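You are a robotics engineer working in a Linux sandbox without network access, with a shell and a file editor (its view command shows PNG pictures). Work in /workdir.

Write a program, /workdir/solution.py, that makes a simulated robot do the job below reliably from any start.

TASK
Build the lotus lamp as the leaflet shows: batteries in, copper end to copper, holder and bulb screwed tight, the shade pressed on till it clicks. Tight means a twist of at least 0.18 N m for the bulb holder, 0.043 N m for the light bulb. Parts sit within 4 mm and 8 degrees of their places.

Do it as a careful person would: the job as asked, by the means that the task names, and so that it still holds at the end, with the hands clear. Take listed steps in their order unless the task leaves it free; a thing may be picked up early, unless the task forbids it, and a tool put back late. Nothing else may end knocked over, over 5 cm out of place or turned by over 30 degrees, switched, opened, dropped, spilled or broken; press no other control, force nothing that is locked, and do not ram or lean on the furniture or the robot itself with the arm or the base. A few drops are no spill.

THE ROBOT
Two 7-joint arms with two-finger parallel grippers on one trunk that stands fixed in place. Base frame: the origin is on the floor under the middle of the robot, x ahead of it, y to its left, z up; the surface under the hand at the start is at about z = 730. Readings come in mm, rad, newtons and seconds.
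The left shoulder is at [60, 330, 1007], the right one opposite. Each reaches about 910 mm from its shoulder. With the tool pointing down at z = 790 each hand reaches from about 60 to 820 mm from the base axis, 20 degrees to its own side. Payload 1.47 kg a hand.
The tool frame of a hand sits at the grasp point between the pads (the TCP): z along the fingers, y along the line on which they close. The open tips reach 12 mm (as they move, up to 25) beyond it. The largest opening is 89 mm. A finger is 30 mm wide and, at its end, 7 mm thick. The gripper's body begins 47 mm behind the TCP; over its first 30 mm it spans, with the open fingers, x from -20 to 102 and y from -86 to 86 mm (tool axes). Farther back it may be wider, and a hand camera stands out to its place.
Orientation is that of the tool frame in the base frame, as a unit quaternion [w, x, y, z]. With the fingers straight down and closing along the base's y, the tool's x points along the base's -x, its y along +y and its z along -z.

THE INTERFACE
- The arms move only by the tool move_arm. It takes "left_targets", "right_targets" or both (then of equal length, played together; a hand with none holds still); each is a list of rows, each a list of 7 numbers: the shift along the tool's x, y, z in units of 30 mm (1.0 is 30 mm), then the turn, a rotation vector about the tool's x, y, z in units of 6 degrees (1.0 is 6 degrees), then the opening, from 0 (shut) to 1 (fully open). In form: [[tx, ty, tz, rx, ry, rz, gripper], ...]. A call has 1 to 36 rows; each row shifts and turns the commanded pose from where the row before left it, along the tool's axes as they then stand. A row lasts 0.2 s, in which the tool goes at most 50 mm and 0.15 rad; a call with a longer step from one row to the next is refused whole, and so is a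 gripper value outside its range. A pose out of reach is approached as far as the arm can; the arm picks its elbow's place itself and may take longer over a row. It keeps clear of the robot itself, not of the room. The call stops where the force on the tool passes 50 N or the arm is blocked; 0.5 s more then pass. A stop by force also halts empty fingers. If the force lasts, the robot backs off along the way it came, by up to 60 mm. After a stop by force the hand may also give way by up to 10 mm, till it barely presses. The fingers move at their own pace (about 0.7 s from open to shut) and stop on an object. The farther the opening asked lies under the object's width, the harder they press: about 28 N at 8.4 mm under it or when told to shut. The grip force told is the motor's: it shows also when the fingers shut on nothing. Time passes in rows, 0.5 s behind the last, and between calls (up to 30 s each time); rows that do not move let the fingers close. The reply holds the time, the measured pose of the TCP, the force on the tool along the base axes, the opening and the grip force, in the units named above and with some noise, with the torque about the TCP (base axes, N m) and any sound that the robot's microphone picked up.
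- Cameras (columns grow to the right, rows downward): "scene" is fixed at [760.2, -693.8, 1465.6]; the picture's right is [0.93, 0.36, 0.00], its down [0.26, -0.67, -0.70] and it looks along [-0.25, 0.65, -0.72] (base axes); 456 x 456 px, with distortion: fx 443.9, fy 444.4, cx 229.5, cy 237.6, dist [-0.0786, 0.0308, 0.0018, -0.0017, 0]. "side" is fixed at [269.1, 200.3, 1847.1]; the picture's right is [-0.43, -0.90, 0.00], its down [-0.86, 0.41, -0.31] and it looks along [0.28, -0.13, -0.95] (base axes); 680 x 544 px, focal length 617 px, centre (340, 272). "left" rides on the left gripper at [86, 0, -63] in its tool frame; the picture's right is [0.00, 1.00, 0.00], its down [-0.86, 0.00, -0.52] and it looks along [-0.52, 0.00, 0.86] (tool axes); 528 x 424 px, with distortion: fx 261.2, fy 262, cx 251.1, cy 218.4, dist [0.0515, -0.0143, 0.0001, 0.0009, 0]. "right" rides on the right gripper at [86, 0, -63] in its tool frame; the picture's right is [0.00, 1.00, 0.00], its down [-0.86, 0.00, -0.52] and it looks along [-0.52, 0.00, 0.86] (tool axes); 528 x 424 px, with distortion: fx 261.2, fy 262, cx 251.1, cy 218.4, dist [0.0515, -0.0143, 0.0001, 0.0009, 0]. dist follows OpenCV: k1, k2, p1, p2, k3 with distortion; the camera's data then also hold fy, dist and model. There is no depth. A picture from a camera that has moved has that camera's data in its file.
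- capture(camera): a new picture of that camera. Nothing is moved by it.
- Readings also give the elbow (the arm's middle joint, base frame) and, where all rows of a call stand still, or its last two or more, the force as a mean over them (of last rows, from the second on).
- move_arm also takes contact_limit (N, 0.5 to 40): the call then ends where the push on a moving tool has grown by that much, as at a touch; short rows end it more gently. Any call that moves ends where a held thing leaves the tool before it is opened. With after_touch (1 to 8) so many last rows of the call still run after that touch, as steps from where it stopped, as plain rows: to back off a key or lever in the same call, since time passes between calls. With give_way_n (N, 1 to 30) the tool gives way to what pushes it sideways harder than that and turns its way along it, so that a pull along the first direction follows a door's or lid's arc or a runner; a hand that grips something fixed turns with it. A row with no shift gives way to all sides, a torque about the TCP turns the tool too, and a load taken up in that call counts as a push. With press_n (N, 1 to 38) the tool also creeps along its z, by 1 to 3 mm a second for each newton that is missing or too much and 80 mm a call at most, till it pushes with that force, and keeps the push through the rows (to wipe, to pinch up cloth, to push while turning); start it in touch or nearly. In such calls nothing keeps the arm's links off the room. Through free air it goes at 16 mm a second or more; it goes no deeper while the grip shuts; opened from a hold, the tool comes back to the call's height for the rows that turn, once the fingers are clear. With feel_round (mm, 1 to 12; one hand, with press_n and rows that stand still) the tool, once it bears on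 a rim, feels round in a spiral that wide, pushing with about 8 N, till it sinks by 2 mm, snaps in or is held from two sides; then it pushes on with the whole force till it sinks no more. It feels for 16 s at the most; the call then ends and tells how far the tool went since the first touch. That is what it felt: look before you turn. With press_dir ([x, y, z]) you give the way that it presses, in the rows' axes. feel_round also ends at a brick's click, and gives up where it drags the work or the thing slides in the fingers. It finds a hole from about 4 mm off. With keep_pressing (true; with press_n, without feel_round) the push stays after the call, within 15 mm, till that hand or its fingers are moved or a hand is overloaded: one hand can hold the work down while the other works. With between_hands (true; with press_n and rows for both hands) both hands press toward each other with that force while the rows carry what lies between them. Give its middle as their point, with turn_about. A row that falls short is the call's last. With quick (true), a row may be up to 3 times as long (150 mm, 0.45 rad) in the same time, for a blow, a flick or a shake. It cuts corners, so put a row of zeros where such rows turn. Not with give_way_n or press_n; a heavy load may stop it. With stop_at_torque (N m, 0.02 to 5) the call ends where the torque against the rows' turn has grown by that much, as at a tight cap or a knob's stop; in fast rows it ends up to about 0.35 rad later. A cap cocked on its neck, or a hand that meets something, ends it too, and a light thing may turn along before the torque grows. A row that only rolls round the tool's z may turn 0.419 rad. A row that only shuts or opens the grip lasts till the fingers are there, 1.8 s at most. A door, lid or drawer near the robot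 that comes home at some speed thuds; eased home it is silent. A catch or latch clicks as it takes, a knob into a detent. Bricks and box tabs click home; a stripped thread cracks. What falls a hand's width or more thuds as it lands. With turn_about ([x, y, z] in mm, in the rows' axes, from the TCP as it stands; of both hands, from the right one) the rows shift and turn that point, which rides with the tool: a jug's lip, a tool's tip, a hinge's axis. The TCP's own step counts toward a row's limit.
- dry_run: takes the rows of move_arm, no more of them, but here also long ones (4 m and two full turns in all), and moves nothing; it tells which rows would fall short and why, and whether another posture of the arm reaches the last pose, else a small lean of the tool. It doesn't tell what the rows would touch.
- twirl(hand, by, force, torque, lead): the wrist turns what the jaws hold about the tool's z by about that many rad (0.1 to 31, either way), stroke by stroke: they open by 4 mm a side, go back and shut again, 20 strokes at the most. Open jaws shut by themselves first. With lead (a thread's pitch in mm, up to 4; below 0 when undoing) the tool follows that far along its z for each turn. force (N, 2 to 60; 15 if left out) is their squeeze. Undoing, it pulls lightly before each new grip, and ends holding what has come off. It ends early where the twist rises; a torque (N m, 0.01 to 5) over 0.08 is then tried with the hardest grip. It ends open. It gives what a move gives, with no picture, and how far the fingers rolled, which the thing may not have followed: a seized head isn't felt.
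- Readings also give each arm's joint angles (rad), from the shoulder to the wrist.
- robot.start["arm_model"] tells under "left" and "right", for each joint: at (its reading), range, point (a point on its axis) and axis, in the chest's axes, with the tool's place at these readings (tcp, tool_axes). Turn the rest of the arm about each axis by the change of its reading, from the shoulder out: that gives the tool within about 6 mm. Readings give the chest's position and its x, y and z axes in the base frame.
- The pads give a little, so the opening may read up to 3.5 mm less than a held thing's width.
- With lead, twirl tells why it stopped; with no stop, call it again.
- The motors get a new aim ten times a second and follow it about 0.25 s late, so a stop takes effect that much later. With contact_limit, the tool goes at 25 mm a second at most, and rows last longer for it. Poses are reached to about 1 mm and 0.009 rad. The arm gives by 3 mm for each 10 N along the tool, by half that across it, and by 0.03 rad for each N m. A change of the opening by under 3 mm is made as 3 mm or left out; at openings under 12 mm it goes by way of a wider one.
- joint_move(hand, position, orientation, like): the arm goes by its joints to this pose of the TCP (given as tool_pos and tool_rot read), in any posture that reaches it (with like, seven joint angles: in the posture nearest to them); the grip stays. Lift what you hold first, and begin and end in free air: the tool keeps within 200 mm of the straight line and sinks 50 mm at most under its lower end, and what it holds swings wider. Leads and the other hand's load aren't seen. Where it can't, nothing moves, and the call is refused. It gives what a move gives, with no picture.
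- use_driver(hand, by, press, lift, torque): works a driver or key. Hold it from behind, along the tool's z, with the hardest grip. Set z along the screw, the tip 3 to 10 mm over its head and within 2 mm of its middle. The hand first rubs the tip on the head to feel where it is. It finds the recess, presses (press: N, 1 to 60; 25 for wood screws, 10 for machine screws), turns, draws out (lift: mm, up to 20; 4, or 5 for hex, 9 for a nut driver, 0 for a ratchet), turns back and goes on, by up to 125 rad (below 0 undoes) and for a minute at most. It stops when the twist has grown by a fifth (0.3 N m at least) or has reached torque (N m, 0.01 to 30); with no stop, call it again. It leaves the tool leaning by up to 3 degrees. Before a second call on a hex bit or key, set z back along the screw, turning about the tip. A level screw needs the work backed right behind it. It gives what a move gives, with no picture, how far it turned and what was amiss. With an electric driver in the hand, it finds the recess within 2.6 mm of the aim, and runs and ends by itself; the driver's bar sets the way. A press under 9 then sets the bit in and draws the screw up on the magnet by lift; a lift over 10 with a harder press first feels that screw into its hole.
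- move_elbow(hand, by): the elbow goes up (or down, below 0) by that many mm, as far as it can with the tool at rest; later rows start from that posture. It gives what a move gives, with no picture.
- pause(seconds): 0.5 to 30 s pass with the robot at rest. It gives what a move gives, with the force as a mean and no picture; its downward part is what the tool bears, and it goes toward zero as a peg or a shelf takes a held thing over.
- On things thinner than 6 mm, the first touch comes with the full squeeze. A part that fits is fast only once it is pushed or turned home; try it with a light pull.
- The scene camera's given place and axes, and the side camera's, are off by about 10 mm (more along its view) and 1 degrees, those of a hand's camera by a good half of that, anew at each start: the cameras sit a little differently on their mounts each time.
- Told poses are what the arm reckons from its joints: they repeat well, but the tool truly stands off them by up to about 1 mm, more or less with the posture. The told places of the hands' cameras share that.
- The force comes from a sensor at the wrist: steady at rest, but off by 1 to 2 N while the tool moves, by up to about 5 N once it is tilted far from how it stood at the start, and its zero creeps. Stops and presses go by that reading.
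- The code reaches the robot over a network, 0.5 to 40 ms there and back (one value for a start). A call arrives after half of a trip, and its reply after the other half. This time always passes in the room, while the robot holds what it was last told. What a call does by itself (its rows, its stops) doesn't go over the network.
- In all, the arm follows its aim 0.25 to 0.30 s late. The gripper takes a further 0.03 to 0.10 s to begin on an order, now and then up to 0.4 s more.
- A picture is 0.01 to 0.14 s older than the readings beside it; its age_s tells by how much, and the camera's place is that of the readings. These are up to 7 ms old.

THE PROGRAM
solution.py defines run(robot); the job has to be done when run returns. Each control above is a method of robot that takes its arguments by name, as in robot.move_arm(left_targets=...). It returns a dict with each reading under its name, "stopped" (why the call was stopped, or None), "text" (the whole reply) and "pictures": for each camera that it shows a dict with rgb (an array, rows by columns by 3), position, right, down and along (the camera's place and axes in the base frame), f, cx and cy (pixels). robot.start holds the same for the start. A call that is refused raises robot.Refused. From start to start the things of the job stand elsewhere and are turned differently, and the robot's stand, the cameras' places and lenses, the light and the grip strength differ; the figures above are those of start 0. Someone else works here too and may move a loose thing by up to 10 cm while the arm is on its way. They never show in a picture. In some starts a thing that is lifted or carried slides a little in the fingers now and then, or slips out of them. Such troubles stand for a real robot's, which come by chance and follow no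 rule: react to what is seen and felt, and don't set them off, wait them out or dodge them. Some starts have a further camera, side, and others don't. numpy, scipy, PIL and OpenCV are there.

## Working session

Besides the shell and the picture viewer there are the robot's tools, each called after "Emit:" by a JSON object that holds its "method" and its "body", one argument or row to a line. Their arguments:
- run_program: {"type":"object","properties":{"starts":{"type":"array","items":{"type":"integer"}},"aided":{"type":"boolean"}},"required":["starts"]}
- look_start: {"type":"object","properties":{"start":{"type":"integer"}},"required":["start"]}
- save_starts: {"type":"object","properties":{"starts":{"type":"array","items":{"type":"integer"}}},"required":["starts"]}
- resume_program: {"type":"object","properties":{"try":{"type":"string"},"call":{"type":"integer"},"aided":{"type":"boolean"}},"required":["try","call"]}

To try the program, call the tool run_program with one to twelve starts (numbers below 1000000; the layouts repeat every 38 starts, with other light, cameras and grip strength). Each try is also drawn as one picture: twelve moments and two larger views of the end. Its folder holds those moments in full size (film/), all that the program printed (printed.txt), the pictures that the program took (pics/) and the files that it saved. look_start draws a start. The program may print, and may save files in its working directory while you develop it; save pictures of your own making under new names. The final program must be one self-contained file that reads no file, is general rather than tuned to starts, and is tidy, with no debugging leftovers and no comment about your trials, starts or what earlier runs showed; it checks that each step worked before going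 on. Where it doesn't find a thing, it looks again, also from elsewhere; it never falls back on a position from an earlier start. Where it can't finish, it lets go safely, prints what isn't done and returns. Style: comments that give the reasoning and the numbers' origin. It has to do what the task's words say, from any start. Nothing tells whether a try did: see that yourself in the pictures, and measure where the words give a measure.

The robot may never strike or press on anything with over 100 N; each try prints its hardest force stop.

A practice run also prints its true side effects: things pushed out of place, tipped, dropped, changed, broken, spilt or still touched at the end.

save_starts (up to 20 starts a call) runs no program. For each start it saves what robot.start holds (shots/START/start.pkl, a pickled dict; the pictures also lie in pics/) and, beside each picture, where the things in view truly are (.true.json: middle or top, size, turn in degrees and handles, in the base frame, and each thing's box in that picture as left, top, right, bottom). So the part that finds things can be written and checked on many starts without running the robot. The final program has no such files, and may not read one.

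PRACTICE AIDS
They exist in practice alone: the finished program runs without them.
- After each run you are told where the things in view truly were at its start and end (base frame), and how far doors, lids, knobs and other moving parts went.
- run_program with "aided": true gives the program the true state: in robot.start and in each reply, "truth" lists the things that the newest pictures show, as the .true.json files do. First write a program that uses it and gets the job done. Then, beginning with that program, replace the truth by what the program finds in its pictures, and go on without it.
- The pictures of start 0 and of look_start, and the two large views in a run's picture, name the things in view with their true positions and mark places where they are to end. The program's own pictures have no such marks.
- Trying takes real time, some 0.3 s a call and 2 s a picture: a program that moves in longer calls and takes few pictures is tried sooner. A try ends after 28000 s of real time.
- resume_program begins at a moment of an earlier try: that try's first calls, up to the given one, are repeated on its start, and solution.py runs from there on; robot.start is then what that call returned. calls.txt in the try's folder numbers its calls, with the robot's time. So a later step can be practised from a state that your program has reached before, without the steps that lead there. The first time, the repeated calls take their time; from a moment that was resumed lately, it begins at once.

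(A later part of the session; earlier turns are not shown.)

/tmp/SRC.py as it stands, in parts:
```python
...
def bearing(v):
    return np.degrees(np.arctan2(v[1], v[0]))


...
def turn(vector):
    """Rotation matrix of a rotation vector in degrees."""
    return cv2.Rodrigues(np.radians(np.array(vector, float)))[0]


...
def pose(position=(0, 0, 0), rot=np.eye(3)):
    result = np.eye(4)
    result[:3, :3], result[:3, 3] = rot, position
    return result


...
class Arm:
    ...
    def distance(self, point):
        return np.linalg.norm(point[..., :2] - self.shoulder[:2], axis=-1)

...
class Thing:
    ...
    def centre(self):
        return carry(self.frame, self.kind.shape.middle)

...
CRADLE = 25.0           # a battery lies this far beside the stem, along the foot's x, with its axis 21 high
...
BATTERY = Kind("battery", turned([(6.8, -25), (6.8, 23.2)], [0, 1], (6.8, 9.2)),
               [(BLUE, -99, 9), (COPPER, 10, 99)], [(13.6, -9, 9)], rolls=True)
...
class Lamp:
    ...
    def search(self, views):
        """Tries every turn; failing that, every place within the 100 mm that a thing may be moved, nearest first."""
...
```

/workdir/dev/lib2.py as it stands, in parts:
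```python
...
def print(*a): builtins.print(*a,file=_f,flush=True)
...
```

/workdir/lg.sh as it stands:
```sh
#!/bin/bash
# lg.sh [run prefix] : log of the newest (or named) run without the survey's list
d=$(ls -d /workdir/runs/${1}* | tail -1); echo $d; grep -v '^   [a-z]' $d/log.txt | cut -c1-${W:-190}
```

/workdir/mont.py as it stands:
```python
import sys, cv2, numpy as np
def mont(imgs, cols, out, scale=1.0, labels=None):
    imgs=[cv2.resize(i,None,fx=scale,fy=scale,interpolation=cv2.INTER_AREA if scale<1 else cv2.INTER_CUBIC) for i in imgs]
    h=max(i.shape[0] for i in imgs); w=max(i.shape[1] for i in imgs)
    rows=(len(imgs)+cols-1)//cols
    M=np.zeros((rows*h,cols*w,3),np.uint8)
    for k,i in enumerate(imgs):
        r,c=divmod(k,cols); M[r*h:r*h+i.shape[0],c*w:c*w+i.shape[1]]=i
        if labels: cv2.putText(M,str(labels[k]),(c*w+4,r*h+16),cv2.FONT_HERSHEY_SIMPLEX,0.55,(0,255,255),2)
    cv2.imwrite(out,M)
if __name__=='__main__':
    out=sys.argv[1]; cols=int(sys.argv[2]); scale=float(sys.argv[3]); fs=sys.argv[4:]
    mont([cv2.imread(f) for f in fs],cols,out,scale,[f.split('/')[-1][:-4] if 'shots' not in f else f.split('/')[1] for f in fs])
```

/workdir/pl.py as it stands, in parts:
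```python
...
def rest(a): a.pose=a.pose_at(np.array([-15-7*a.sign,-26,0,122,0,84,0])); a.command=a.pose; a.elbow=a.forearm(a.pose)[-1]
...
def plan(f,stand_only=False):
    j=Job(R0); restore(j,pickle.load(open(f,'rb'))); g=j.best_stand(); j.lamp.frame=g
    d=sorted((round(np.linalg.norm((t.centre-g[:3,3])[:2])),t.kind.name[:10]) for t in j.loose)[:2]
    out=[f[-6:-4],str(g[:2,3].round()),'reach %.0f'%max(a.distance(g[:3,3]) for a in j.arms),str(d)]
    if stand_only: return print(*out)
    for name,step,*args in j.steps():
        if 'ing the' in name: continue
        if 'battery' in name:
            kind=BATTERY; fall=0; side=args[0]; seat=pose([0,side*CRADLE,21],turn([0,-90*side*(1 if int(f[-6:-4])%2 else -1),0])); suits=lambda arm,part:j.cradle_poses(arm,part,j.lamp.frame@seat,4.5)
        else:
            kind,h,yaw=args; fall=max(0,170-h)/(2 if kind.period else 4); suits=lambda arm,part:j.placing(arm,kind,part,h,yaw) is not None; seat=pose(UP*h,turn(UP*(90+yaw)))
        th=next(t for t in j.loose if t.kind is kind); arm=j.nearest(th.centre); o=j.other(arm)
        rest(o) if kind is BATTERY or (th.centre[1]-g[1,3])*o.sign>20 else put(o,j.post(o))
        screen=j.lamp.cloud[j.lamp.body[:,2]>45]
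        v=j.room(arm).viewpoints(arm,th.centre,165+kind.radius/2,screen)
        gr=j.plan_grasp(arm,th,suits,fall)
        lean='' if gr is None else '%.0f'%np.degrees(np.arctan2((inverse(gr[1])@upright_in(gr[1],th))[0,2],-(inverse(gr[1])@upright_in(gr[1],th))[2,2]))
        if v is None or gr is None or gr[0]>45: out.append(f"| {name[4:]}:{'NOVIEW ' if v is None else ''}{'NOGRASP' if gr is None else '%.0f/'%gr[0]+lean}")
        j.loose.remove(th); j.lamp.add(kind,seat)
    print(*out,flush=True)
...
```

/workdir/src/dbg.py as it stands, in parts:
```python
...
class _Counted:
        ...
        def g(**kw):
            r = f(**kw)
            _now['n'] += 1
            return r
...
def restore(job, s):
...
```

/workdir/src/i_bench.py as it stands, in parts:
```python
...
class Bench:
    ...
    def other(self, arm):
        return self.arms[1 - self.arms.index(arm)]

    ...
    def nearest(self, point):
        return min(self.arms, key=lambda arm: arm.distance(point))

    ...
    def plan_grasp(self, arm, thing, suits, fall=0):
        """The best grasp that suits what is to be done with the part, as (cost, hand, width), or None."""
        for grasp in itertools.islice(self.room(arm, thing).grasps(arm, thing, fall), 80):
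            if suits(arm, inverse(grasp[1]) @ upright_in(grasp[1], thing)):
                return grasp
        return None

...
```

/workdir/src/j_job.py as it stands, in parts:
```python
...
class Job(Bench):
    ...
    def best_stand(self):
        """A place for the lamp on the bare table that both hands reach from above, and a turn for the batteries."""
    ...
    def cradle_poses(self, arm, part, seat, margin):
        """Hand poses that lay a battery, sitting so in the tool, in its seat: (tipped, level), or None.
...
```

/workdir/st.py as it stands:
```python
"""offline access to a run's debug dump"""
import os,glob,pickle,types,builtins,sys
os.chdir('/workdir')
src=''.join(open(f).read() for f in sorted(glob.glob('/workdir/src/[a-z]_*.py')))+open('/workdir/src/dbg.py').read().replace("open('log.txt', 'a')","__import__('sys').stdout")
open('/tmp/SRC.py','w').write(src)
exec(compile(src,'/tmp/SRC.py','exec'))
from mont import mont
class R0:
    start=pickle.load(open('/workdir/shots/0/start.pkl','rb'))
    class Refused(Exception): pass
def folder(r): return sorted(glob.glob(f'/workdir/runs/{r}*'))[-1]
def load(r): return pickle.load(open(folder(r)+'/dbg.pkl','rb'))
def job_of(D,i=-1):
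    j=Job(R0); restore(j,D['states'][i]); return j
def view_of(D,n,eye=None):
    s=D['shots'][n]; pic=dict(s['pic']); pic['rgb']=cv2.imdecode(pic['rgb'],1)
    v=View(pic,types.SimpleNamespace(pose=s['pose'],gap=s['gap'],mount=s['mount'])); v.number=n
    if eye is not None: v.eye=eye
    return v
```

```bash
cd /workdir && cat src/e_parts.py src/f_map.py src/g_lamp.py
```

```text
# ---------------------------------------------------------------- the parts
# Sizes were measured in close pictures. A part's z runs up its hole from its underside.

# Colours in the pictures' tones, counted from the grey of the table.
MOSS, GREEN, DULL_GREEN, LEAF_GREEN = (-0.7, -0.28, 0), (-0.85, -0.88, 0.1), (-0.9, -0.65, 0.17), (-0.9, -1.2, 0.16)
PINK, PALE_PINK, WHITE, BLACK = (-0.07, 0.72, -0.04), (0.09, 0.29, -0.02), (0.22, 0, 0), (-1.1, 0, 0)
YELLOW, AMBER, BLUE, COPPER = (-0.2, 0.16, 1.3), (-0.35, 0.35, 1.2), (-0.5, -0.32, -0.83), (-0.3, 0.47, 0.73)
GREY, WOOD, SHADED_WOOD = (0, 0, 0), (-0.19, 0.21, 0.45), (-0.9, 0.28, 0.57)


class Kind:
    """A kind of part.

    paints: its colours, each with the heights between which it shows.
    grips: where the pads may close on it, as (width, lowest height for the fingertips, highest height).
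    rolls: it may be found lying.
    """

    def __init__(self, name, shape, paints=(), grips=(), rolls=False, cloud=None):
        self.name, self.shape, self.paints, self.grips, self.rolls = name, shape, paints, grips, rolls
        self.cloud = shape.surface() if cloud is None else cloud
        self.height = shape.profile[-1, 1]
        self.radius = np.linalg.norm(self.cloud[:, :2], axis=1).max()
        self.period = 360 / shape.fold if shape.fold > 1 else 0     # after this turn it looks the same; 0 if round


class Thing:
    def __init__(self, kind, frame):
        self.kind, self.frame = kind, frame

    @property
    def centre(self):
        return carry(self.frame, self.kind.shape.middle)

    @property
    def cloud(self):
        return carry(self.frame, self.kind.cloud)


def turned(profile, sharp, *holes, **more):
    """A shape whose profile has sharp edges at the listed corners."""
    return Shape(profile, [profile[k] for k in sharp] + list(holes), **more)


def hub(radius, height, petal=(), fold=1):
    """A ring with the 9 mm hole for the stem; petals hide its lower edge."""
    return turned([(radius, 0), (radius, height)], [1] if petal else [0, 1], (4.3, height), petal=petal, fold=fold)


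STEM_TOP = 228.0
FOOT_PROFILE = [(59.7, 0), (59.7, 12.5), (58.9, 14)]
CRADLE = 25.0           # a battery lies this far beside the stem, along the foot's x, with its axis 21 high
FOOT = Kind("lamp foot", turned(FOOT_PROFILE, [0, 2], fold=2, blocks=[
    [(25.8, CRADLE - 10.2, 14), (29.8, CRADLE + 10.2, 26.5)],       # contact plate
    [(15.5, CRADLE + 7.5, 14), (25.8, CRADLE + 10.2, 22)],          # the fins beside it
    [(15.5, CRADLE - 10.2, 14), (25.8, CRADLE - 7.5, 22)]]), [(MOSS, 0, 99)])
STEM = Kind("stem", turned([(4, 14), (4, STEM_TOP)], [1]), grips=[(8, 207, 226), (8, 218, 227)])
BATTERY = Kind("battery", turned([(6.8, -25), (6.8, 23.2)], [0, 1], (6.8, 9.2)),
               [(BLUE, -99, 9), (COPPER, 10, 99)], [(13.6, -9, 9)], rolls=True)
COVER = Kind("foot cover", turned([(54.4, 0), (54.4, 16.7), (49.7, 23.6), (11.7, 23.61), (11.7, 40)],
                                  [0, 1, 2, 4], (4.3, 40)), [(GREEN, 0, 99)], [(23, 27, 40)])
SLEEVE = Kind("stem sleeve", hub(8.8, 16), [(DULL_GREEN, 0, 99)], [(17.6, 2, 16)], rolls=True)
LEAF = Kind("leaf pair", hub(11, 12, [(14, 10.5, 7.4), (22, 16.9, 10.7), (32, 20.6, 13.5), (42, 20.8, 14.7),
                                      (54, 17.1, 14.5), (66, 9.6, 12.7), (76.3, 0, 9.7)], 2),
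            [(LEAF_GREEN, 0, 99)], [(22, 3, 12)])
CALYX = Kind("calyx", hub(13.2, 14, [(15, 7.7, 3.8), (20, 10, 4.6), (26, 9.8, 5.6), (32, 6.7, 6.1), (39.5, 0, 7)], 5),
             [(LEAF_GREEN, 0, 99)], [(26, 7, 14)])
LARGE = Kind("large petal tier", hub(11.2, 16, [(43.4, 26.1, 16), (56.2, 22, 20.5), (69, 13.2, 25.6),
                                                (81.7, 0, 31.4)], 6), [(PINK, 0, 99)], [(22, 9, 16)])
MEDIUM = Kind("medium petal tier", hub(11.2, 16, [(37.1, 21.8, 19.4), (45.7, 19.6, 24.5), (54.4, 12, 31.9),
                                                  (63, 0, 41.3)], 6), [(PALE_PINK, 0, 99)], [(22, 9.5, 16)])
SMALL = Kind("small petal tier", hub(11.2, 16, [(33.3, 18.3, 23.4), (37.8, 16.2, 27), (42.4, 10.5, 34.3),
                                                (46.9, 0, 45.5)], 6), [(WHITE, 16, 16)], [(22, 10.5, 16)])
SPACER = Kind("spacer", hub(9.2, 9), [(WHITE, 0, 99)], [(18, 1.5, 9)], rolls=True)
CROWN = Kind("stamen crown", hub(12.2, 10), [(YELLOW, 10, 10)], [(42.6, 2, 10)],
             cloud=np.vstack([hub(12.2, 10).surface(), circle(21.3, 3, 3), circle(21.3, 8, 3)]))    # with its stamens
HOLDER = Kind("bulb holder", turned([(16.1, 0), (16.1, 19), (11.8, 19.01), (11.8, 33)], [0, 1, 3], (7.3, 33)),
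              [(BLACK, 0, 99)], [(32, 8, 19), (23.6, 21, 33)], rolls=True)
BULB = Kind("light bulb", turned([(5, 0), (6.3, 2), (6.3, 14), (7.6, 14.01), (11, 22), (11.15, 35.7), (7.8, 43),
                                  (3, 45)], [3]), [(WHITE, 17, 99)], [(22.2, 21, 37)], rolls=True)
SHADE = Kind("shade", turned([(15.7, 0), (17, 8), (20.5, 18), (22, 30), (19.7, 42), (14.5, 52), (6, 60), (3, 63)],
                             [0], (12, 0)), [(AMBER, 0, 99)], [(44, 23, 37)], rolls=True)
STAND = Kind("wooden ring", turned([(13, 0), (13, 10)], [0, 1], (8, 10)), [(SHADED_WOOD, 10, 10)])

# The leaflet's order after the batteries: kind, height of its underside above the table
# (the hubs' heights summed up) and the turn of its petals from the foot's y, across the batteries.
STACK = [(COVER, 14, 0), (SLEEVE, 54, 0), (LEAF, 70, 60), (SLEEVE, 82, 0), (LEAF, 98, 150), (SLEEVE, 110, 0),
         (CALYX, 126, 0), (LARGE, 140, 0), (SPACER, 156, 0), (MEDIUM, 165, 30), (SPACER, 181, 0),
         (SMALL, 190, 0), (CROWN, 206, 0), (HOLDER, 216, 0), (BULB, 236, 0), (SHADE, 236, 0)]
# These stand higher by so much till they are screwed or pressed home.
PROUD = {HOLDER: 4.5, BULB: 6.0, SHADE: 1.2}


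# ---------------------------------------------------------------- finding the parts

CELL = 2.0


def likeness(tones, colour):
    """How near the tones are to a colour, 0 to 1. Shading shifts brightness, and glare pales strong colours."""
    spread = [0.12 if colour == WHITE else 0.4, 0.06 + 0.3 * abs(colour[1]), 0.06 + 0.3 * abs(colour[2])]
    off = (tones - np.float32(colour)) / np.float32(spread)
    if colour == WHITE:
        off[..., 0] = np.minimum(off[..., 0], 0)
    if colour == BLACK:
        off[..., 0] = np.maximum(off[..., 0], 0)
    return np.exp(-0.5 * (off ** 2).sum(-1))


def disc(radius):
    size = 2 * round(radius / CELL) + 1
    return cv2.getStructuringElement(cv2.MORPH_ELLIPSE, (size, size))


def patches(mask):
    """Outlines of the patches in a mask, largest first, without thin strands."""
    mask = cv2.morphologyEx(np.uint8(mask), cv2.MORPH_OPEN, disc(6))
    outlines = cv2.findContours(mask, cv2.RETR_EXTERNAL, cv2.CHAIN_APPROX_SIMPLE)[0]
    if not outlines:
        raise Trouble("the table and its boards are not to be seen")
    return sorted(outlines, key=cv2.contourArea, reverse=True)


def best_fit(kind, guess, views, enough):
    """The best fit of a part near the guess, however it is tipped, and its agreement with the pictures."""
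    shape, rot = kind.shape, guess[:3, :3]
    upright = turn(swing(rot[:, 2], UP)) @ rot
    starts = [rot, upright] + [rot @ turn(level(0) * 180)] * kind.rolls
    always = len(starts)
    starts += [upright @ turn(UP * kind.period * k / 3) for k in (1, 2) if 0 < kind.period < 90]
    starts += [turn(level(way) * tip) @ upright for tip in ((35, 90, 65) if kind.rolls else (16,))
               for way in range(0, 360, 30 if tip == 90 else 60)]
    centre, bottom = carry(guess, shape.middle), carry(guess, kind.cloud)[:, 2].min()
    best, score = guess, 0.0
    for count, start in enumerate(starts):
        if count >= always and score > enough:
            break
        frame = pose(centre, start) @ pose(-shape.middle)
        frame[2, 3] += bottom - carry(frame, kind.cloud)[:, 2].min()
        frame = fit(shape, frame, views, np.clip(kind.radius / 2, 5, 8))
        # A part sunk into the table would hide its ill-fitting end, so sinking counts against it.
        agreed = agreement(shape, frame, views) - 0.08 * max(0, TABLE - 3 - carry(frame, kind.cloud)[:, 2].min())
        if agreed > score:
            best, score = frame, agreed
    return best, score


class Map:
    """The table from above: the median of the pictures, laid on a plane half way up the low parts.

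    Tall things (the stem, the hands) fall on different cells in each picture and drop out.
    """

    def __init__(self, views, leaflet):
        self.views = views
        x, y = np.meshgrid(np.arange(180, 960, CELL), np.arange(-640, 820, CELL), indexing="ij")
        self.grid = np.dstack([x, y, np.full(x.shape, TABLE + 15)])
        layers = np.array([view.sample(view.tones, self.grid) for view in views])
        seen = np.array([view.shows(self.grid) & (unit(view.eye - self.grid)[..., 2] > 0.65) for view in views])
        covered = seen.any(0)

        # The grey table is the bright ground with the least colour; it is each picture's white balance.
        rough = self.median(layers, seen)
        bright = covered & (rough[..., 0] > np.median(rough[covered, 0]) - 0.15)
        tint = np.linalg.norm(rough[..., 1:], axis=2)
        grey = bright & (tint < np.percentile(tint[bright], 40))
        for layer, cells in zip(layers, seen):
            layer -= np.median(layer[cells & grey] if (cells & grey).sum() > 200 else rough[grey], axis=0)
        self.tones = self.median(layers, seen)

        self.bare, wood = (likeness(self.tones, colour) > 0.5 for colour in (GREY, WOOD))
        self.table = cv2.fillConvexPoly(np.zeros(x.shape, np.uint8), cv2.convexHull(patches(self.bare)[0]), 1) > 0
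        self.boards = np.any([self.board(patch) for patch in patches(wood & self.table)[:2]], axis=0)
        # White parts are hardly brighter than the table, so its uneven lighting is taken out.
        ground = np.float32((self.bare | wood) & self.table)
        light = cv2.GaussianBlur(ground * (self.tones[..., 0] - np.float32(WOOD[0]) * wood), (0, 0), 12)
        self.tones[..., 0] -= light / (cv2.GaussianBlur(ground, (0, 0), 12) + 0.02)

        # The leaflet's drawings look like parts, so the ground at and behind it is not searched.
        behind = np.zeros(covered.shape, np.uint8)
        behind[self.cells(leaflet)] = 1
        behind = cv2.dilate(np.maximum.accumulate(behind, axis=0), disc(60)) > 0
        self.free = (cv2.dilate(np.uint8(self.table), disc(10)) > 0) & ~behind & (x < 880)

    @staticmethod
    def median(layers, seen):
        ranked = np.sort(np.where(seen[..., None], layers, np.float32(9)), axis=0)
        count = seen.sum(0)[None, ..., None]
        low, high = (np.take_along_axis(ranked, np.maximum(k, 0), 0)[0] for k in ((count - 1) // 2, count // 2))
        return np.where(count[0] > 0, (low + high) / 2, np.float32(-0.5))

    def board(self, patch):
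        """The cells of the board that shows as this patch, and 2 mm round it. Its sides are fitted one by one."""
        ends = self.grid[0, 0, :2] + CELL * cv2.boxPoints(cv2.minAreaRect(patch))[:, ::-1]
        ends = np.c_[ends, np.full(4, BOARD)]
        inside = True
        for side in zip(ends, np.roll(ends, 1, axis=0)):
            views = [view for view in self.views if unit(view.eye - np.mean(side, axis=0))[2] > 0.65]
            frame = fit(Lines(np.array([side]), 5.0), pose(), views, 14, (20, 20, 0.01, 0.01, 0.01, 5))
            a, b = carry(frame, np.array(side))
            inward = unit(np.cross(UP, b - a))
            inside &= (self.grid - a) @ inward * np.sign((ends.mean(0) - a) @ inward) > -2
        return inside

    def cells(self, points):
        index = np.round((points[..., :2] - self.grid[0, 0, :2]) / CELL).astype(int)
        return tuple(np.moveaxis(np.clip(index, 0, np.array(self.grid.shape[:2]) - 1), -1, 0))

    def ground(self, points):
        return np.where(self.boards[self.cells(points)], BOARD, TABLE)

    def footprint(self, points, margin=0):
        mask = np.zeros(self.free.shape, np.uint8)
        mask[self.cells(points)] = 1
        return cv2.dilate(cv2.morphologyEx(mask, cv2.MORPH_CLOSE, disc(4)), disc(margin)) > 0

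    def matches(self, kind):
        """For each cell, how well the part's colours match there, and the best way for it to lie."""
        ways = [turn(UP * yaw) for yaw in np.arange(0, kind.period or 1, 10)]
        if kind.rolls:
            ways += [turn(level(way) * 90) for way in range(0, 360, 15 if kind.height > 20 else 60)]
        colours = [likeness(self.tones, colour) * self.free for colour, _, _ in kind.paints]
        half = int(np.linalg.norm(kind.cloud - kind.shape.middle, axis=1).max() / CELL) + 7
        scores = []
        for way in ways:
            cells = np.round((kind.cloud - kind.shape.middle) @ way.T / CELL).astype(int)[:, :2] + half
            score = 0
            for colour, (paint, low, high) in zip(colours, kind.paints):
                inside = np.zeros((2 * half + 1,) * 2, np.uint8)
                inside[tuple(cells[(kind.cloud[:, 2] >= low) & (kind.cloud[:, 2] <= high)].T)] = 1
                inside = cv2.morphologyEx(inside, cv2.MORPH_CLOSE, disc(2))
                halo = np.float32(cv2.dilate(inside, disc(10)) - cv2.dilate(inside, disc(2)))
                score += cv2.filter2D(colour, -1, np.float32(inside / inside.sum() - halo / halo.sum()))
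            scores.append(score / len(colours))
        best = np.max(scores, axis=0)
        if kind in (SMALL, SPACER):     # white hardly shows on the table, but the hub's dark hole does
            brightness = self.tones[..., 0].copy()
            ring = cv2.circle(np.zeros((7, 7), np.uint8), (3, 3), 3, 1)
            best = np.maximum(best, 0) / 2 + np.clip(cv2.erode(brightness, ring) - brightness, 0, 0.5)
        return best, np.array(ways)[np.argmax(scores, axis=0)]

    def find(self, kind, count, refuted=()):
        """The likeliest parts of the kind. Colour proposes places; the edges in the pictures decide.

        refuted are places where a close look has not borne one out. The ground under a part is not searched again.
        """
        score, ways = self.matches(kind)
        score *= self.free
        found = []
        for _ in range(count + 6):
            cell = np.unravel_index(np.argmax(score), score.shape)
            place, colour = self.grid[cell], float(score[cell])
            if colour < 0.08 or sum(merit > colour + 0.7 for merit, _ in found) >= count:
                break
            score[np.linalg.norm(self.grid - place, axis=2) < 18] = 0
            guess = shifted(pose(rot=ways[cell]) @ pose(-kind.shape.middle), place)
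            guess[2, 3] += self.ground(place) - carry(guess, kind.cloud)[:, 2].min()
            views = sorted((view for view in self.views if view.shows(place)),
                           key=lambda view: np.linalg.norm(view.eye - place))
            frame, agreed = best_fit(kind, guess, views[:5], 0.72)
            thing = Thing(kind, frame)
            if abs(thing.cloud[:, 2].min() - TABLE - 3) < 10 and np.linalg.norm((thing.centre - place)[:2]) < 14:
                doubts = sum(np.linalg.norm(spot - thing.centre) < 12 for spot in refuted)
                found.append((agreed + colour - 0.4 * doubts, thing))
                thing.why = (round(colour, 2), round(float(agreed), 2))  # DBG
        things = []
        for _, thing in sorted(found, key=lambda entry: -entry[0]):
            if len(things) < count and self.free[self.cells(thing.centre)]:
                things.append(thing)
                self.free &= ~self.footprint(thing.cloud, 3)
        return things

    def distances(self, mask):
        """For each cell, how far it is to the nearest cell of the mask."""
        return CELL * cv2.distanceTransform(np.uint8(~mask), cv2.DIST_L2, cv2.DIST_MASK_PRECISE)


def leaflet_marks(marks):
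    """Of the marks in the room, those in a dense patch above the parts' height."""
    marks = marks[(marks[:, 2] > TABLE + 60) & (marks[:, 2] < TABLE + 300)]
    places = np.unique(np.round(marks / 10), axis=0) * 10
    return places[(np.linalg.norm(places[:, None] - places, axis=2) < 45).sum(1) > 5]



# ---------------------------------------------------------------- the lamp

SURE = 0.56     # the lamp's agreement is above this where it stands, and near 0.2 elsewhere


class Lamp:
    """The foot and its stem, with the parts put on so far. It is fitted to pictures like one shape."""

    middle = np.zeros(3)

    def __init__(self, frame):
        self.frame, self.parts = frame, []      # the parts' frames count from the foot's
        self.body, self.girth = np.zeros((0, 3)), np.zeros(320)
        self.add(FOOT, pose())
        self.add(STEM, pose())

    def add(self, kind, frame):
        self.parts.append(Thing(kind, frame))
        self.body = np.vstack([self.body, self.parts[-1].cloud])
        if kind is not BATTERY:
            radius, height = kind.shape.profile.T
            self.girth = np.maximum(self.girth, np.interp(np.arange(320) - frame[2, 3], height, radius, 0, 0))

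    def count(self, kind):
        return sum(part.kind is kind for part in self.parts)

    @property
    def cloud(self):
        return carry(self.frame, self.body)

    @property
    def top(self):
        return self.body[:, 2].max()

    def edges(self, eye):
        """As for a shape, without the edges inside another part or behind one."""
        found = [(part.frame, *part.kind.shape.edges(carry(inverse(part.frame), eye))) for part in self.parts]
        points = np.vstack([carry(frame, points) for frame, points, _ in found])
        normals = np.vstack([normals @ frame[:3, :3].T for frame, _, normals in found])
        sight = points[:, None] + unit(eye - points)[:, None] * np.array([[2, 6, 12, 20]]).T
        girth = self.girth[np.clip(np.round(sight[..., 2]).astype(int), 0, len(self.girth) - 1)]
        seen = (np.hypot(sight[..., 0], sight[..., 1]) > girth - 1).all(1)

        # A depth map with cells of 0.014 rad, in which the body's points leave few holes.
        rays = (np.vstack([self.body, points]) - eye) @ turn(swing(UP, unit(UP * 120 - eye)))
        depth = np.linalg.norm(rays, axis=1)
        cell = np.round((rays[:, :2] / depth[:, None] + 1) / 0.014) @ [150, 1]
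        nearest = np.full(150 * 150, np.inf)
        np.minimum.at(nearest, cell.astype(int), depth)
        seen &= (depth < nearest[cell.astype(int)] + 30)[len(self.body):]
        return points[seen], normals[seen]

    def match(self, guess, views, reach=3.0, slack=(30, 30, 0.03, 0.03, 0.03, 5)):
        frame = fit(self, guess, views, reach, slack)
        return agreement(self, frame, views), frame

    def locate(self, views, least=0.0):
        """Corrects the frame from the pictures, if it is off by more than least, and tells by how much."""
        score, frame = self.match(self.frame, views)
        say("    lamp", round(score, 2), frame[:3, 3], round(bearing(frame[:3, 0]), 1), (frame - self.frame)[:2, 3])  # DBG
        if score < SURE:
            found = self.search(views)
            say("    SEARCHED", round(found[0], 2), found[1][:3, 3], round(bearing(found[1][:3, 0]), 1), found[1][:3, 2])  # DBG
            if found[0] > score + 0.05:
                score, frame = found
        if score < 0.35:
            raise Trouble("the lamp is not where it stood")
        moved = np.linalg.norm(carry(frame, self.body[::50]) - carry(self.frame, self.body[::50]), axis=1).mean()
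        if moved > least:
            self.frame = frame
        return moved

    def search(self, views):
        """Tries every turn; failing that, every place within the 100 mm that a thing may be moved, nearest first."""
        def best(guesses, enough, *how):
            result = (0.0, self.frame)
            for guess in guesses:
                score, frame = self.match(guess, views, *how)
                if score > result[0] + 0.02:
                    result = (score, frame)
                if score > enough:
                    break
            return result

        turns = [pose(rot=turn(UP * yaw)) for yaw in sorted(range(-90, 90, 9), key=abs)]
        score, frame = best([self.frame @ change for change in turns], 1.0)
        if score < SURE:
            steps = sorted(itertools.product(range(-108, 109, 18), repeat=2), key=np.linalg.norm)
            places = [shifted(self.frame, [x, y, 0]) for x, y in steps if np.hypot(x, y) < 115]
            frame = best(places, SURE, 14.0, (30, 30, 0.1, 0.03, 0.03, 0.1))[1]
            frame = best([frame @ change for change in turns], 1.0)[1]
        # It may now stand on a board or across a board's edge, which tips it by 3 degrees.
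        score, frame = self.match(frame, views, 6.0, (30, 30, 4, 1, 1, 5))
        if frame[2, 3] > TABLE + 3.5 or frame[2, 2] < np.cos(np.radians(1.5)):
            return score, frame
        return self.match(pose([*frame[:2, 3], TABLE], turn(UP * bearing(frame[:3, 0]))), views)

    def copper_end(self, side, views):
        """Toward which end of the foot's x, 1 or -1, the cradle on that side of the stem has its copper plate."""
        warmth = {}
        for end in (1, -1):
            plate = np.array([[(end * x, side * CRADLE + y, z) for y in range(-6, 7, 2)]
                              for x, z in ((25.8, 19), (25.8, 23), (27, 26.5), (28.5, 26.5))])
            tones = np.vstack([view.sample(view.tones, carry(self.frame, plate)) for view in views])
            warmth[end] = np.percentile(tones[..., 1] + tones[..., 2], 85)
        say("    copper", side, warmth)  # DBG
        return max(warmth, key=warmth.get)
```

```bash
cd /workdir && ls tmp/sv; (time W1=.8 timeout 560 python pl.py 0 2 > tmp/p0.txt 2>&1) 2>&1 | grep real & (W1=.8 timeout 560 python pl.py 1 2 > tmp/p1.txt 2>&1); wait; cat tmp/p0.txt tmp/p1.txt
```

```text
00.pkl
01.pkl
02.pkl
04.pkl
05.pkl
08.pkl
09.pkl
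13.pkl
23.pkl
25.pkl
26.pkl
27.pkl
28.pkl
33.pkl
37.pkl
real	4m20.911s
00 [432.  76.] reach 551 [(191, 'bulb holde'), (191, 'spacer')] | first battery:66/-36
02 [434. 160.] reach 616 [(145, 'stem sleev'), (160, 'stamen cro')] | first battery:NOGRASP
05 [532.  96.] reach 636 [(172, 'stem sleev'), (174, 'battery')] | first battery:NOGRASP | leaf pair at 70 mm:47/-40 | leaf pair at 98 mm:56/-45
09 [427.  52.] reach 529 [(122, 'stamen cro'), (131, 'stem sleev')] | second battery:50/-42 | light bulb at 236 mm:48/90
23 [510. 132.] reach 645 [(103, 'battery'), (103, 'light bulb')] | first battery:NOGRASP | leaf pair at 70 mm:68/-40 | leaf pair at 98 mm:55/10
26 [492.  10.] reach 550 [(124, 'stem sleev'), (127, 'spacer')]
28 [430. 128.] reach 589 [(174, 'stem sleev'), (184, 'battery')] | first battery:NOGRASP | leaf pair at 70 mm:53/-40 | leaf pair at 98 mm:46/-40
37 [496. -22.] reach 560 [(139, 'spacer'), (140, 'stem sleev')] | second battery:74/-42 | leaf pair at 70 mm:58/0 | leaf pair at 98 mm:73/40 | light bulb at 236 mm:49/90
01 [484. 128.] reach 624 [(128, 'battery'), (137, 'stamen cro')] | first battery:NOGRASP | leaf pair at 70 mm:81/-40 | leaf pair at 98 mm:52/-0
04 [442. 150.] reach 614 [(130, 'light bulb'), (199, 'battery')] | first battery:NOGRASP | light bulb at 236 mm:NOGRASP
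08 [436. 194.] reach 645 [(185, 'stem sleev'), (193, 'spacer')] | first battery:NOGRASP
13 [484.  98.] reach 602 [(175, 'battery'), (190, 'stamen cro')] | first battery:NOGRASP | leaf pair at 70 mm:89/40
25 [430.  90.] reach 560 [(158, 'battery'), (174, 'stamen cro')] | leaf pair at 70 mm:69/20
27 [532. 108.] reach 644 [(156, 'stem sleev'), (174, 'stem sleev')] | first battery:NOGRASP | leaf pair at 70 mm:54/-40 | leaf pair at 98 mm:57/-0
33 [486. 106.] reach 610 [(116, 'light bulb'), (139, 'spacer')] | second battery:NOGRASP | leaf pair at 70 mm:66/-40
```

```bash
cd /workdir && sed -i "s/        if 'ing the' in name: continue/        if 'ing the' in name: continue\n        if os.environ.get('BAT') and 'battery' not in name: break/" pl.py && (BAT=1 W1=.3 timeout 560 python pl.py 0 2 > tmp/p0.txt 2>&1) & (sleep 1; cd /workdir; BAT=1 W1=.3 timeout 560 python pl.py 1 2 > tmp/p1.txt 2>&1); wait; cat /workdir/tmp/p0.txt /workdir/tmp/p1.txt; cat /workdir/t32.py /workdir/st.py
```

```text
00 [436.  74.] reach 552 [(187, 'bulb holde'), (192, 'stem sleev')] | first battery:66/-36
02 [434. 104.] reach 573 [(98, 'stem sleev'), (111, 'battery')]
05 [532.  80.] reach 625 [(158, 'battery'), (162, 'stem sleev')] | first battery:NOGRASP
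09 [427.  52.] reach 529 [(122, 'stamen cro'), (131, 'stem sleev')] | second battery:50/-42
23 [500. 132.] reach 638 [(96, 'light bulb'), (103, 'battery')] | first battery:NOGRASP
26 [494.  10.] reach 551 [(124, 'stem sleev'), (126, 'spacer')]
28 [430.  92.] reach 561 [(139, 'stem sleev'), (148, 'battery')]
37 [494. -22.] reach 559 [(139, 'spacer'), (139, 'stem sleev')] | second battery:74/-42
01 [484. 126.] reach 623 [(126, 'battery'), (139, 'stamen cro')] | first battery:NOGRASP
04 [442. 150.] reach 614 [(130, 'light bulb'), (199, 'battery')] | first battery:NOGRASP
08 [436.  86.] reach 561 [(87, 'stem sleev'), (105, 'battery')]
13 [484.  98.] reach 602 [(175, 'battery'), (190, 'stamen cro')] | first battery:NOGRASP
25 [430.  90.] reach 560 [(158, 'battery'), (174, 'stamen cro')]
27 [532.  28.] reach 592 [(95, 'stem sleev'), (101, 'stem sleev')] | first battery:NOGRASP
33 [486. 106.] reach 610 [(116, 'light bulb'), (139, 'spacer')] | second battery:NOGRASP
from st import *
D=load('034_start104'); s=D['states'][1]; j=job_of(D,1); print(s['label'])
arm,part=j.held; part=part.frame
seat=j.lamp.frame@pose([0,CRADLE,21],turn([0,90*int(sys.argv[1]),0]))
room, boxes, axis = j.room(arm), gripper_boxes(14), seat[:3, 2]
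stem, across = carry(j.lamp.frame, STEM.cloud), np.cross(axis, UP)
flat_end = carry(seat, -25 * UP)
tip = pose(flat_end, turn(9 * across)) @ pose(-flat_end)
hands = [seat @ pose(rot=turn(UP * spin)) @ inverse(part) for spin in range(0, 360, 3)]
hands = [hand for hand in hands if hand[2, 2] < 0 and abs(hand[2, 1]) < 0.4]
for hand in hands:
    both = [shifted(tip @ hand, UP * 8), shifted(hand, UP * 3)]
    print(round(np.degrees(np.arcsin(hand[2,1]))),round(arm.strain(hand),1),round(arm.stretch(shifted(hand, UP * 25 - 40 * unit(hand[:3, 2] * [1, 1, 0])))),np.array([(box_distance(each, boxes, stem),room.headroom(each, boxes),room.clearance(arm, each, boxes[6:])) for each in both]).ravel())
"""offline access to a run's debug dump"""
import os,glob,pickle,types,builtins,sys
os.chdir('/workdir')
src=''.join(open(f).read() for f in sorted(glob.glob('/workdir/src/[a-z]_*.py')))+open('/workdir/src/dbg.py').read().replace("open('log.txt', 'a')","__import__('sys').stdout")
open('/tmp/SRC.py','w').write(src)
exec(compile(src,'/tmp/SRC.py','exec'))
from mont import mont
class R0:
    start=pickle.load(open('/workdir/shots/0/start.pkl','rb'))
    class Refused(Exception): pass
def folder(r): return sorted(glob.glob(f'/workdir/runs/{r}*'))[-1]
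def load(r): return pickle.load(open(folder(r)+'/dbg.pkl','rb'))
def job_of(D,i=-1):
    j=Job(R0); restore(j,D['states'][i]); return j
def view_of(D,n,eye=None):
    s=D['shots'][n]; pic=dict(s['pic']); pic['rgb']=cv2.imdecode(pic['rgb'],1)
    v=View(pic,types.SimpleNamespace(pose=s['pose'],gap=s['gap'],mount=s['mount'])); v.number=n
    if eye is not None: v.eye=eye
    return v
```

```bash
cd /workdir && cat > pb.py <<'E'
"""offline plan of the batteries on saved surveys: both arms, both copper ways"""
from pl import *
def planb(f):
    j=Job(R0); restore(j,pickle.load(open(f,'rb'))); g=j.best_stand(); j.lamp.frame=g
    out=[f[-6:-4],str(g[:2,3].round()),'yaw %.0f'%bearing(g[:3,0]),'reach',str([round(a.distance(g[:3,3])) for a in j.arms])]
    for a in j.arms: rest(a)
    for th in [t for t in j.loose if t.kind is BATTERY]:
        out.append(f'\n    {th.centre.round()} ax {th.frame[:3,2].round(1)}')
        for side in (1,-1):
          for cop in (1,-1):
            seat=pose([0,side*CRADLE,21],turn([0,90*cop,0])); suits=lambda arm,part:j.cradle_poses(arm,part,j.lamp.frame@seat,4.5)
            arm=j.nearest(th.centre); gr=j.plan_grasp(arm,th,suits,0); s=arm.side[0]
            if gr is None or gr[0]>30:
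                g2=j.plan_grasp(j.other(arm),th,suits,0)
                if g2 and (gr is None or g2[0]+12<gr[0]): gr=g2; s=j.other(arm).side[0].upper()
            out.append(f'[{side},{cop}] '+('NONE' if gr is None else f'{s}{gr[0]:.0f}'))
    print(*out,flush=True)
for f in sorted(glob.glob('tmp/sv/*.pkl'))[int(sys.argv[1])::int(sys.argv[2])]: planb(f)
E
(W1=.3 timeout 570 python pb.py 0 2 > tmp/p0.txt 2>&1) & (W1=.3 timeout 570 python pb.py 1 2 > tmp/p1.txt 2>&1); wait; cat tmp/p0.txt tmp/p1.txt
```

```text
00 [436.  74.] yaw -43 reach [455, 552] 
    [ 394. -183.  742.] ax [1.  0.2 0. ] [1,1] L22 [1,-1] r63 [-1,1] L22 [-1,-1] r63 
    [ 382. -119.  742.] ax [1.  0.2 0. ] [1,1] L17 [1,-1] r42 [-1,1] L17 [-1,-1] r33
02 [434. 104.] yaw -41 reach [437, 573] 
    [463.  -4. 743.] ax [ 1.  -0.1  0. ] [1,1] r30 [1,-1] r30 [-1,1] r21 [-1,-1] r21 
    [458. -68. 743.] ax [ 1.  -0.1  0. ] [1,1] r33 [1,-1] r33 [-1,1] r24 [-1,-1] r24
05 [532.  80.] yaw -49 reach [534, 625] 
    [532. -78. 743.] ax [1. 0. 0.] [1,1] L20 [1,-1] NONE [-1,1] r26 [-1,-1] r26 
    [ 534. -143.  743.] ax [1.  0.  0.1] [1,1] L17 [1,-1] NONE [-1,1] r26 [-1,-1] r26
09 [427.  52.] yaw -44 reach [460, 529] 
    [ 352. -139.  743.] ax [ 1. -0.  0.] [1,1] L17 [1,-1] r36 [-1,1] L17 [-1,-1] r36 
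    [ 350. -203.  742.] ax [ 1.  -0.   0.1] [1,1] L16 [1,-1] r49 [-1,1] L16 [-1,-1] r49
23 [500. 132.] yaw -44 reach [482, 638] 
    [503. -36. 742.] ax [1. 0. 0.] [1,1] L20 [1,-1] NONE [-1,1] r23 [-1,-1] r23 
    [502.  29. 742.] ax [ 1. -0.  0.] [1,1] l23 [1,-1] NONE [-1,1] l23 [-1,-1] R21
26 [494.  10.] yaw -52 reach [539, 551] 
    [ 491. -168.  743.] ax [ 1. -0.  0.] [1,1] r30 [1,-1] r26 [-1,1] r26 [-1,-1] r26 
    [ 491. -233.  743.] ax [ 1. -0.  0.] [1,1] L20 [1,-1] r34 [-1,1] L20 [-1,-1] r34
28 [430.  92.] yaw -41 reach [440, 561] 
    [ 406. -117.  741.] ax [1.  0.2 0. ] [1,1] L24 [1,-1] r41 [-1,1] L25 [-1,-1] r38 
    [396. -52. 741.] ax [1.  0.1 0. ] [1,1] r32 [1,-1] r32 [-1,1] r31 [-1,-1] r31
37 [494. -22.] yaw -55 reach [559, 532] 
    [ 489. -170.  742.] ax [ 1. -0.  0.] [1,1] r27 [1,-1] r27 [-1,1] r27 [-1,-1] r27 
    [ 489. -234.  743.] ax [ 1. -0.  0.] [1,1] r74 [1,-1] r74 [-1,1] r74 [-1,-1] r74
01 [484. 126.] yaw -43 reach [471, 623] 
    [528.   7. 742.] ax [ 1. -0.  0.] [1,1] l22 [1,-1] NONE [-1,1] l22 [-1,-1] R21 
    [526. -58. 742.] ax [ 1. -0.  0.] [1,1] L20 [1,-1] NONE [-1,1] r23 [-1,-1] r23
04 [442. 150.] yaw -38 reach [422, 614] 
    [339. -19. 743.] ax [ 1. -0. -0.] [1,1] L22 [1,-1] L34 [-1,1] r22 [-1,-1] r22 
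    [339. -85. 743.] ax [ 1. -0.  0.] [1,1] L19 [1,-1] L26 [-1,1] r28 [-1,-1] r28
08 [436.  86.] yaw -42 reach [448, 561] 
    [440. -84. 743.] ax [ 1. -0.  0.] [1,1] r27 [1,-1] r32 [-1,1] r27 [-1,-1] r27 
    [440. -19. 743.] ax [ 1. -0.  0.] [1,1] r25 [1,-1] r25 [-1,1] r24 [-1,-1] r24
13 [484.  98.] yaw -45 reach [483, 602] 
    [493. -77. 742.] ax [1. 0. 0.] [1,1] L19 [1,-1] NONE [-1,1] r25 [-1,-1] r25 
    [ 495. -142.  742.] ax [1. 0. 0.] [1,1] L17 [1,-1] NONE [-1,1] r25 [-1,-1] r25
25 [430.  90.] yaw -41 reach [441, 560] 
    [ 440. -133.  741.] ax [1. 0. 0.] [1,1] L19 [1,-1] r37 [-1,1] r33 [-1,-1] r33 
    [440. -68. 742.] ax [ 1. -0.  0.] [1,1] r27 [1,-1] r27 [-1,1] r27 [-1,-1] r27
27 [532.  28.] yaw -53 reach [560, 592] 
    [ 560. -146.  742.] ax [ 1.  -0.1  0. ] [1,1] L20 [1,-1] NONE [-1,1] r27 [-1,-1] r27 
    [565. -81. 742.] ax [ 1.  -0.1  0.1] [1,1] L17 [1,-1] NONE [-1,1] r21 [-1,-1] r21
33 [486. 106.] yaw 136 reach [481, 610] 
    [ 490. -119.  741.] ax [1. 0. 0.] [1,1] r25 [1,-1] r25 [-1,1] NONE [-1,-1] L17 
    [ 490. -185.  742.] ax [1. 0. 0.] [1,1] r29 [1,-1] r29 [-1,1] NONE [-1,-1] L15
```

```bash
cd /workdir && for r in runs/0[23]*; do echo -n "$r: "; grep -h "copper" $r/log.txt 2>/dev/null | python -c "
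import sys,re
o=[]
for l in sys.stdin:
    m=re.search(r'copper (-?1) \{1: (?:np.float\d+\()?(-?[\d.e-]+)\)?, -1: (?:np.float\d+\()?(-?[\d.e-]+)',l)
    if m: o.append((int(m[1]), 1 if float(m[2])>float(m[3]) else -1))
print(sorted(set(o)))"; done
```

```text
runs/020_start27: []
runs/021_start40: []
runs/021_start43: []
runs/022_start0: []
runs/023_start39: []
runs/023_start42: []
runs/023_start46: []
runs/023_start47: []
runs/023_start51: []
runs/023_start61: []
runs/023_start71: []
runs/023_start75: []
runs/024_start0: []
runs/025_start0: []
runs/026_start0: []
runs/027_start0: [(1, -1)]
runs/028_start0: []
runs/029_start0: [(1, -1)]
runs/030_start0: [(1, -1)]
runs/031_start0: [(-1, 1), (1, -1)]
runs/032_start0: []
runs/033_start0: []
runs/034_start101: [(1, -1)]
runs/034_start102: [(-1, 1), (1, -1)]
runs/034_start103: [(-1, 1), (1, -1)]
runs/034_start104: [(-1, 1), (1, -1)]
```

```bash
cd /workdir && W=170 ./lg.sh 034_start103 | head -70
```

```text
/workdir/runs/034_start103
== the first battery at 0 s, call 0, real 0
  mount [ 6.5   0.57 -9.03 -1.09 -0.63  0.32]
  mount [-2.19  6.07 13.96  0.35 -0.    0.99]
    lamp 0.73 [629.01 102.36 730.  ] -31.6 [ 0.01 -0.01]
  stand [629.01 102.36 730.  ] -32 -> [532.  28. 730.] -53
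    lamp 0.76 [628.22 102.58 730.  ] -32.0 [-0.79  0.21]
    grasp left [628.21 102.64 961.78] [ 0. -0. -1.] 0 -10
    lamp 0.71 [628.25 102.56 730.  ] -31.9 [ 0.03 -0.02]
    gap 7.6
    lifted [  0.6   0.  -12.1] [628.1 103.1 975.6]
    lamp 0.75 [532.57  27.28 730.  ] -57.8 [ 0.57 -0.72]
    copper 1 {1: np.float32(0.04757268), -1: np.float32(1.036528)}
    inspect 0.86 [ 560.01 -145.21  742.62] [ 1.   -0.08  0.02] [-1.12  0.4  -0.35]
    cost 23.5
    grasp right [ 548.78 -144.38  766.48] [ 0.6  -0.05 -0.8 ] -25 in part [-24.04   0.   -11.78] [ 0.81 -0.    0.59]
    last look 0.68 [0.05 0.22 0.  ]
    gap 14.0 28.2 [ 0.7 -1.   0.4]
    in hand 0.75 [-0.58 -0.41 -0.95] [ 0.56 -1.32  0.5 ] 14.0
    ACCEPTED
    lamp 0.67 [534.65  25.25 730.  ] -57.7 [ 2.08 -2.03]
    in hand 0.8 [ 1.56 -0.11  0.38] [-0.21  1.2   0.15] 14.0
    ACCEPTED
    lamp 0.74 [533.47  25.5  730.  ] -57.6 [-1.18  0.25]
    slid False 0.8973073229209841 [-1.1  3.6 -0.4]
    lowered 1.2 [-0.8  1.9  3.5] roll -14
    lamp 0.7 [533.22  26.85 730.  ] -57.6 [-0.25  1.36]
    SEAT battery 0.82 [ 0.53  0.33 -0.61] [-0. -0.  1.]
== the second battery at 151 s, call 98, real 146
    lamp 0.75 [532.57  27.12 730.  ] -58.3 [-0.65  0.27]
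    copper -1 {1: np.float32(1.2334238), -1: np.float32(0.061384954)}
    inspect 0.84 [565.04 -80.97 742.06] [ 1.   -0.07  0.03] [-1.18 -0.03 -0.43]
    cost 19.0
    grasp right [559.31 -80.59 766.44] [ 0.61 -0.04 -0.79] -31 in part [-24.53   0.    -5.96] [0.81 0.   0.59]
    last look 0.51 [0.4  0.52 0.25]
    gap 14.0 28.1 [ 0.  -0.1 -0.2]
    in hand 0.7 [-1.13 -0.88 -0.01] [-0.12 -1.93 -0.1 ] 14.0
    ACCEPTED
    lamp 0.71 [534.23  27.37 730.  ] -57.1 [1.66 0.25]
    in hand 0.91 [-0.15 -0.42  0.17] [-0.23 -0.2  -0.03] 14.0
    ACCEPTED
    lamp 0.7 [535.03  28.19 730.  ] -57.4 [0.8  0.82]
    slid False 1.221036232703389 [ 1.  -2.   0.3]
    lowered -0.6 [-0.2 -0.6  2. ] roll -12
    lamp 0.72 [533.28  26.67 730.  ] -57.6 [-1.75 -1.52]
    SEAT battery 0.82 [-0.41 -0.62 -0.75] [ 0.02 -0.01  1.  ]
== the foot cover at 14 mm at 211 s, call 142, real 194
    lamp 0.73 [533.81  26.56 730.  ] -57.9 [ 0.53 -0.11]
    skew [-0.68 -0.14 -1.07]
    inspect 0.73 [ 819.09 -261.73  755.1 ] [-0. -0.  1.] [ 0.1   1.49 -0.46]
    cost 27.3
    grasp right [ 809.76 -250.75  787.95] [ 0.56 -0.66 -0.5 ] -56 in part [-9.26 11.03 52.86] [ 0.56 -0.66 -0.5 ]
    last look 0.55 [0.17 0.1  0.21]
    gap 23.7 27.5 [-0.2 -0.3  0.2]
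    lamp 0.69 [533.91  26.54 730.  ] -56.4 [ 0.1  -0.03]
    in hand 0.69 [ 1.65 -0.42  1.45] [-0.37 -0.24 -0.04] 23.7
    going to 216.0 False 215.6 [ 0.1 -0.1 -0.1]
    going to 13.0 False 12.6 [0.1 2.  1.6]
    lamp 0.77 [534.08  25.16 730.  ] -57.9 [ 0.27 -1.4 ]
    down to 12.6 beside [-0.19 -0.39]
    SEAT foot cover 0.52 [ 0.17 -0.07 -1.74] [0.34 0.98 0.03]
== the stem sleeve at 54 mm at 264 s, call 179, real 246
    inspect 0.86 [ 666.24 -158.38  742.8 ] [ 0.01 -0.    1.  ] [-1.07  0.92  2.17]
    cost 26.5
    grasp right [ 665.14 -164.63  766.44] [ 0.13  0.63 -0.77] -117 in part [-2.18  5.98 31.64] [ 0.22 -0.6  -0.77]
    last look 0.3 [0.02 0.   0.28]
    gap 16.8 27.2 [ 0.2  0.7 -0.2]
    lamp 0.65 [533.84  27.57 730.  ] -57.9 [0.03 1.01]
    in hand 0.74 [ 1.84 -0.03  1.56] [ 0.07 -0.28 -0.01] 16.8
    going to 216.0 False 216.3 [0.6 2.2 1.3]
```

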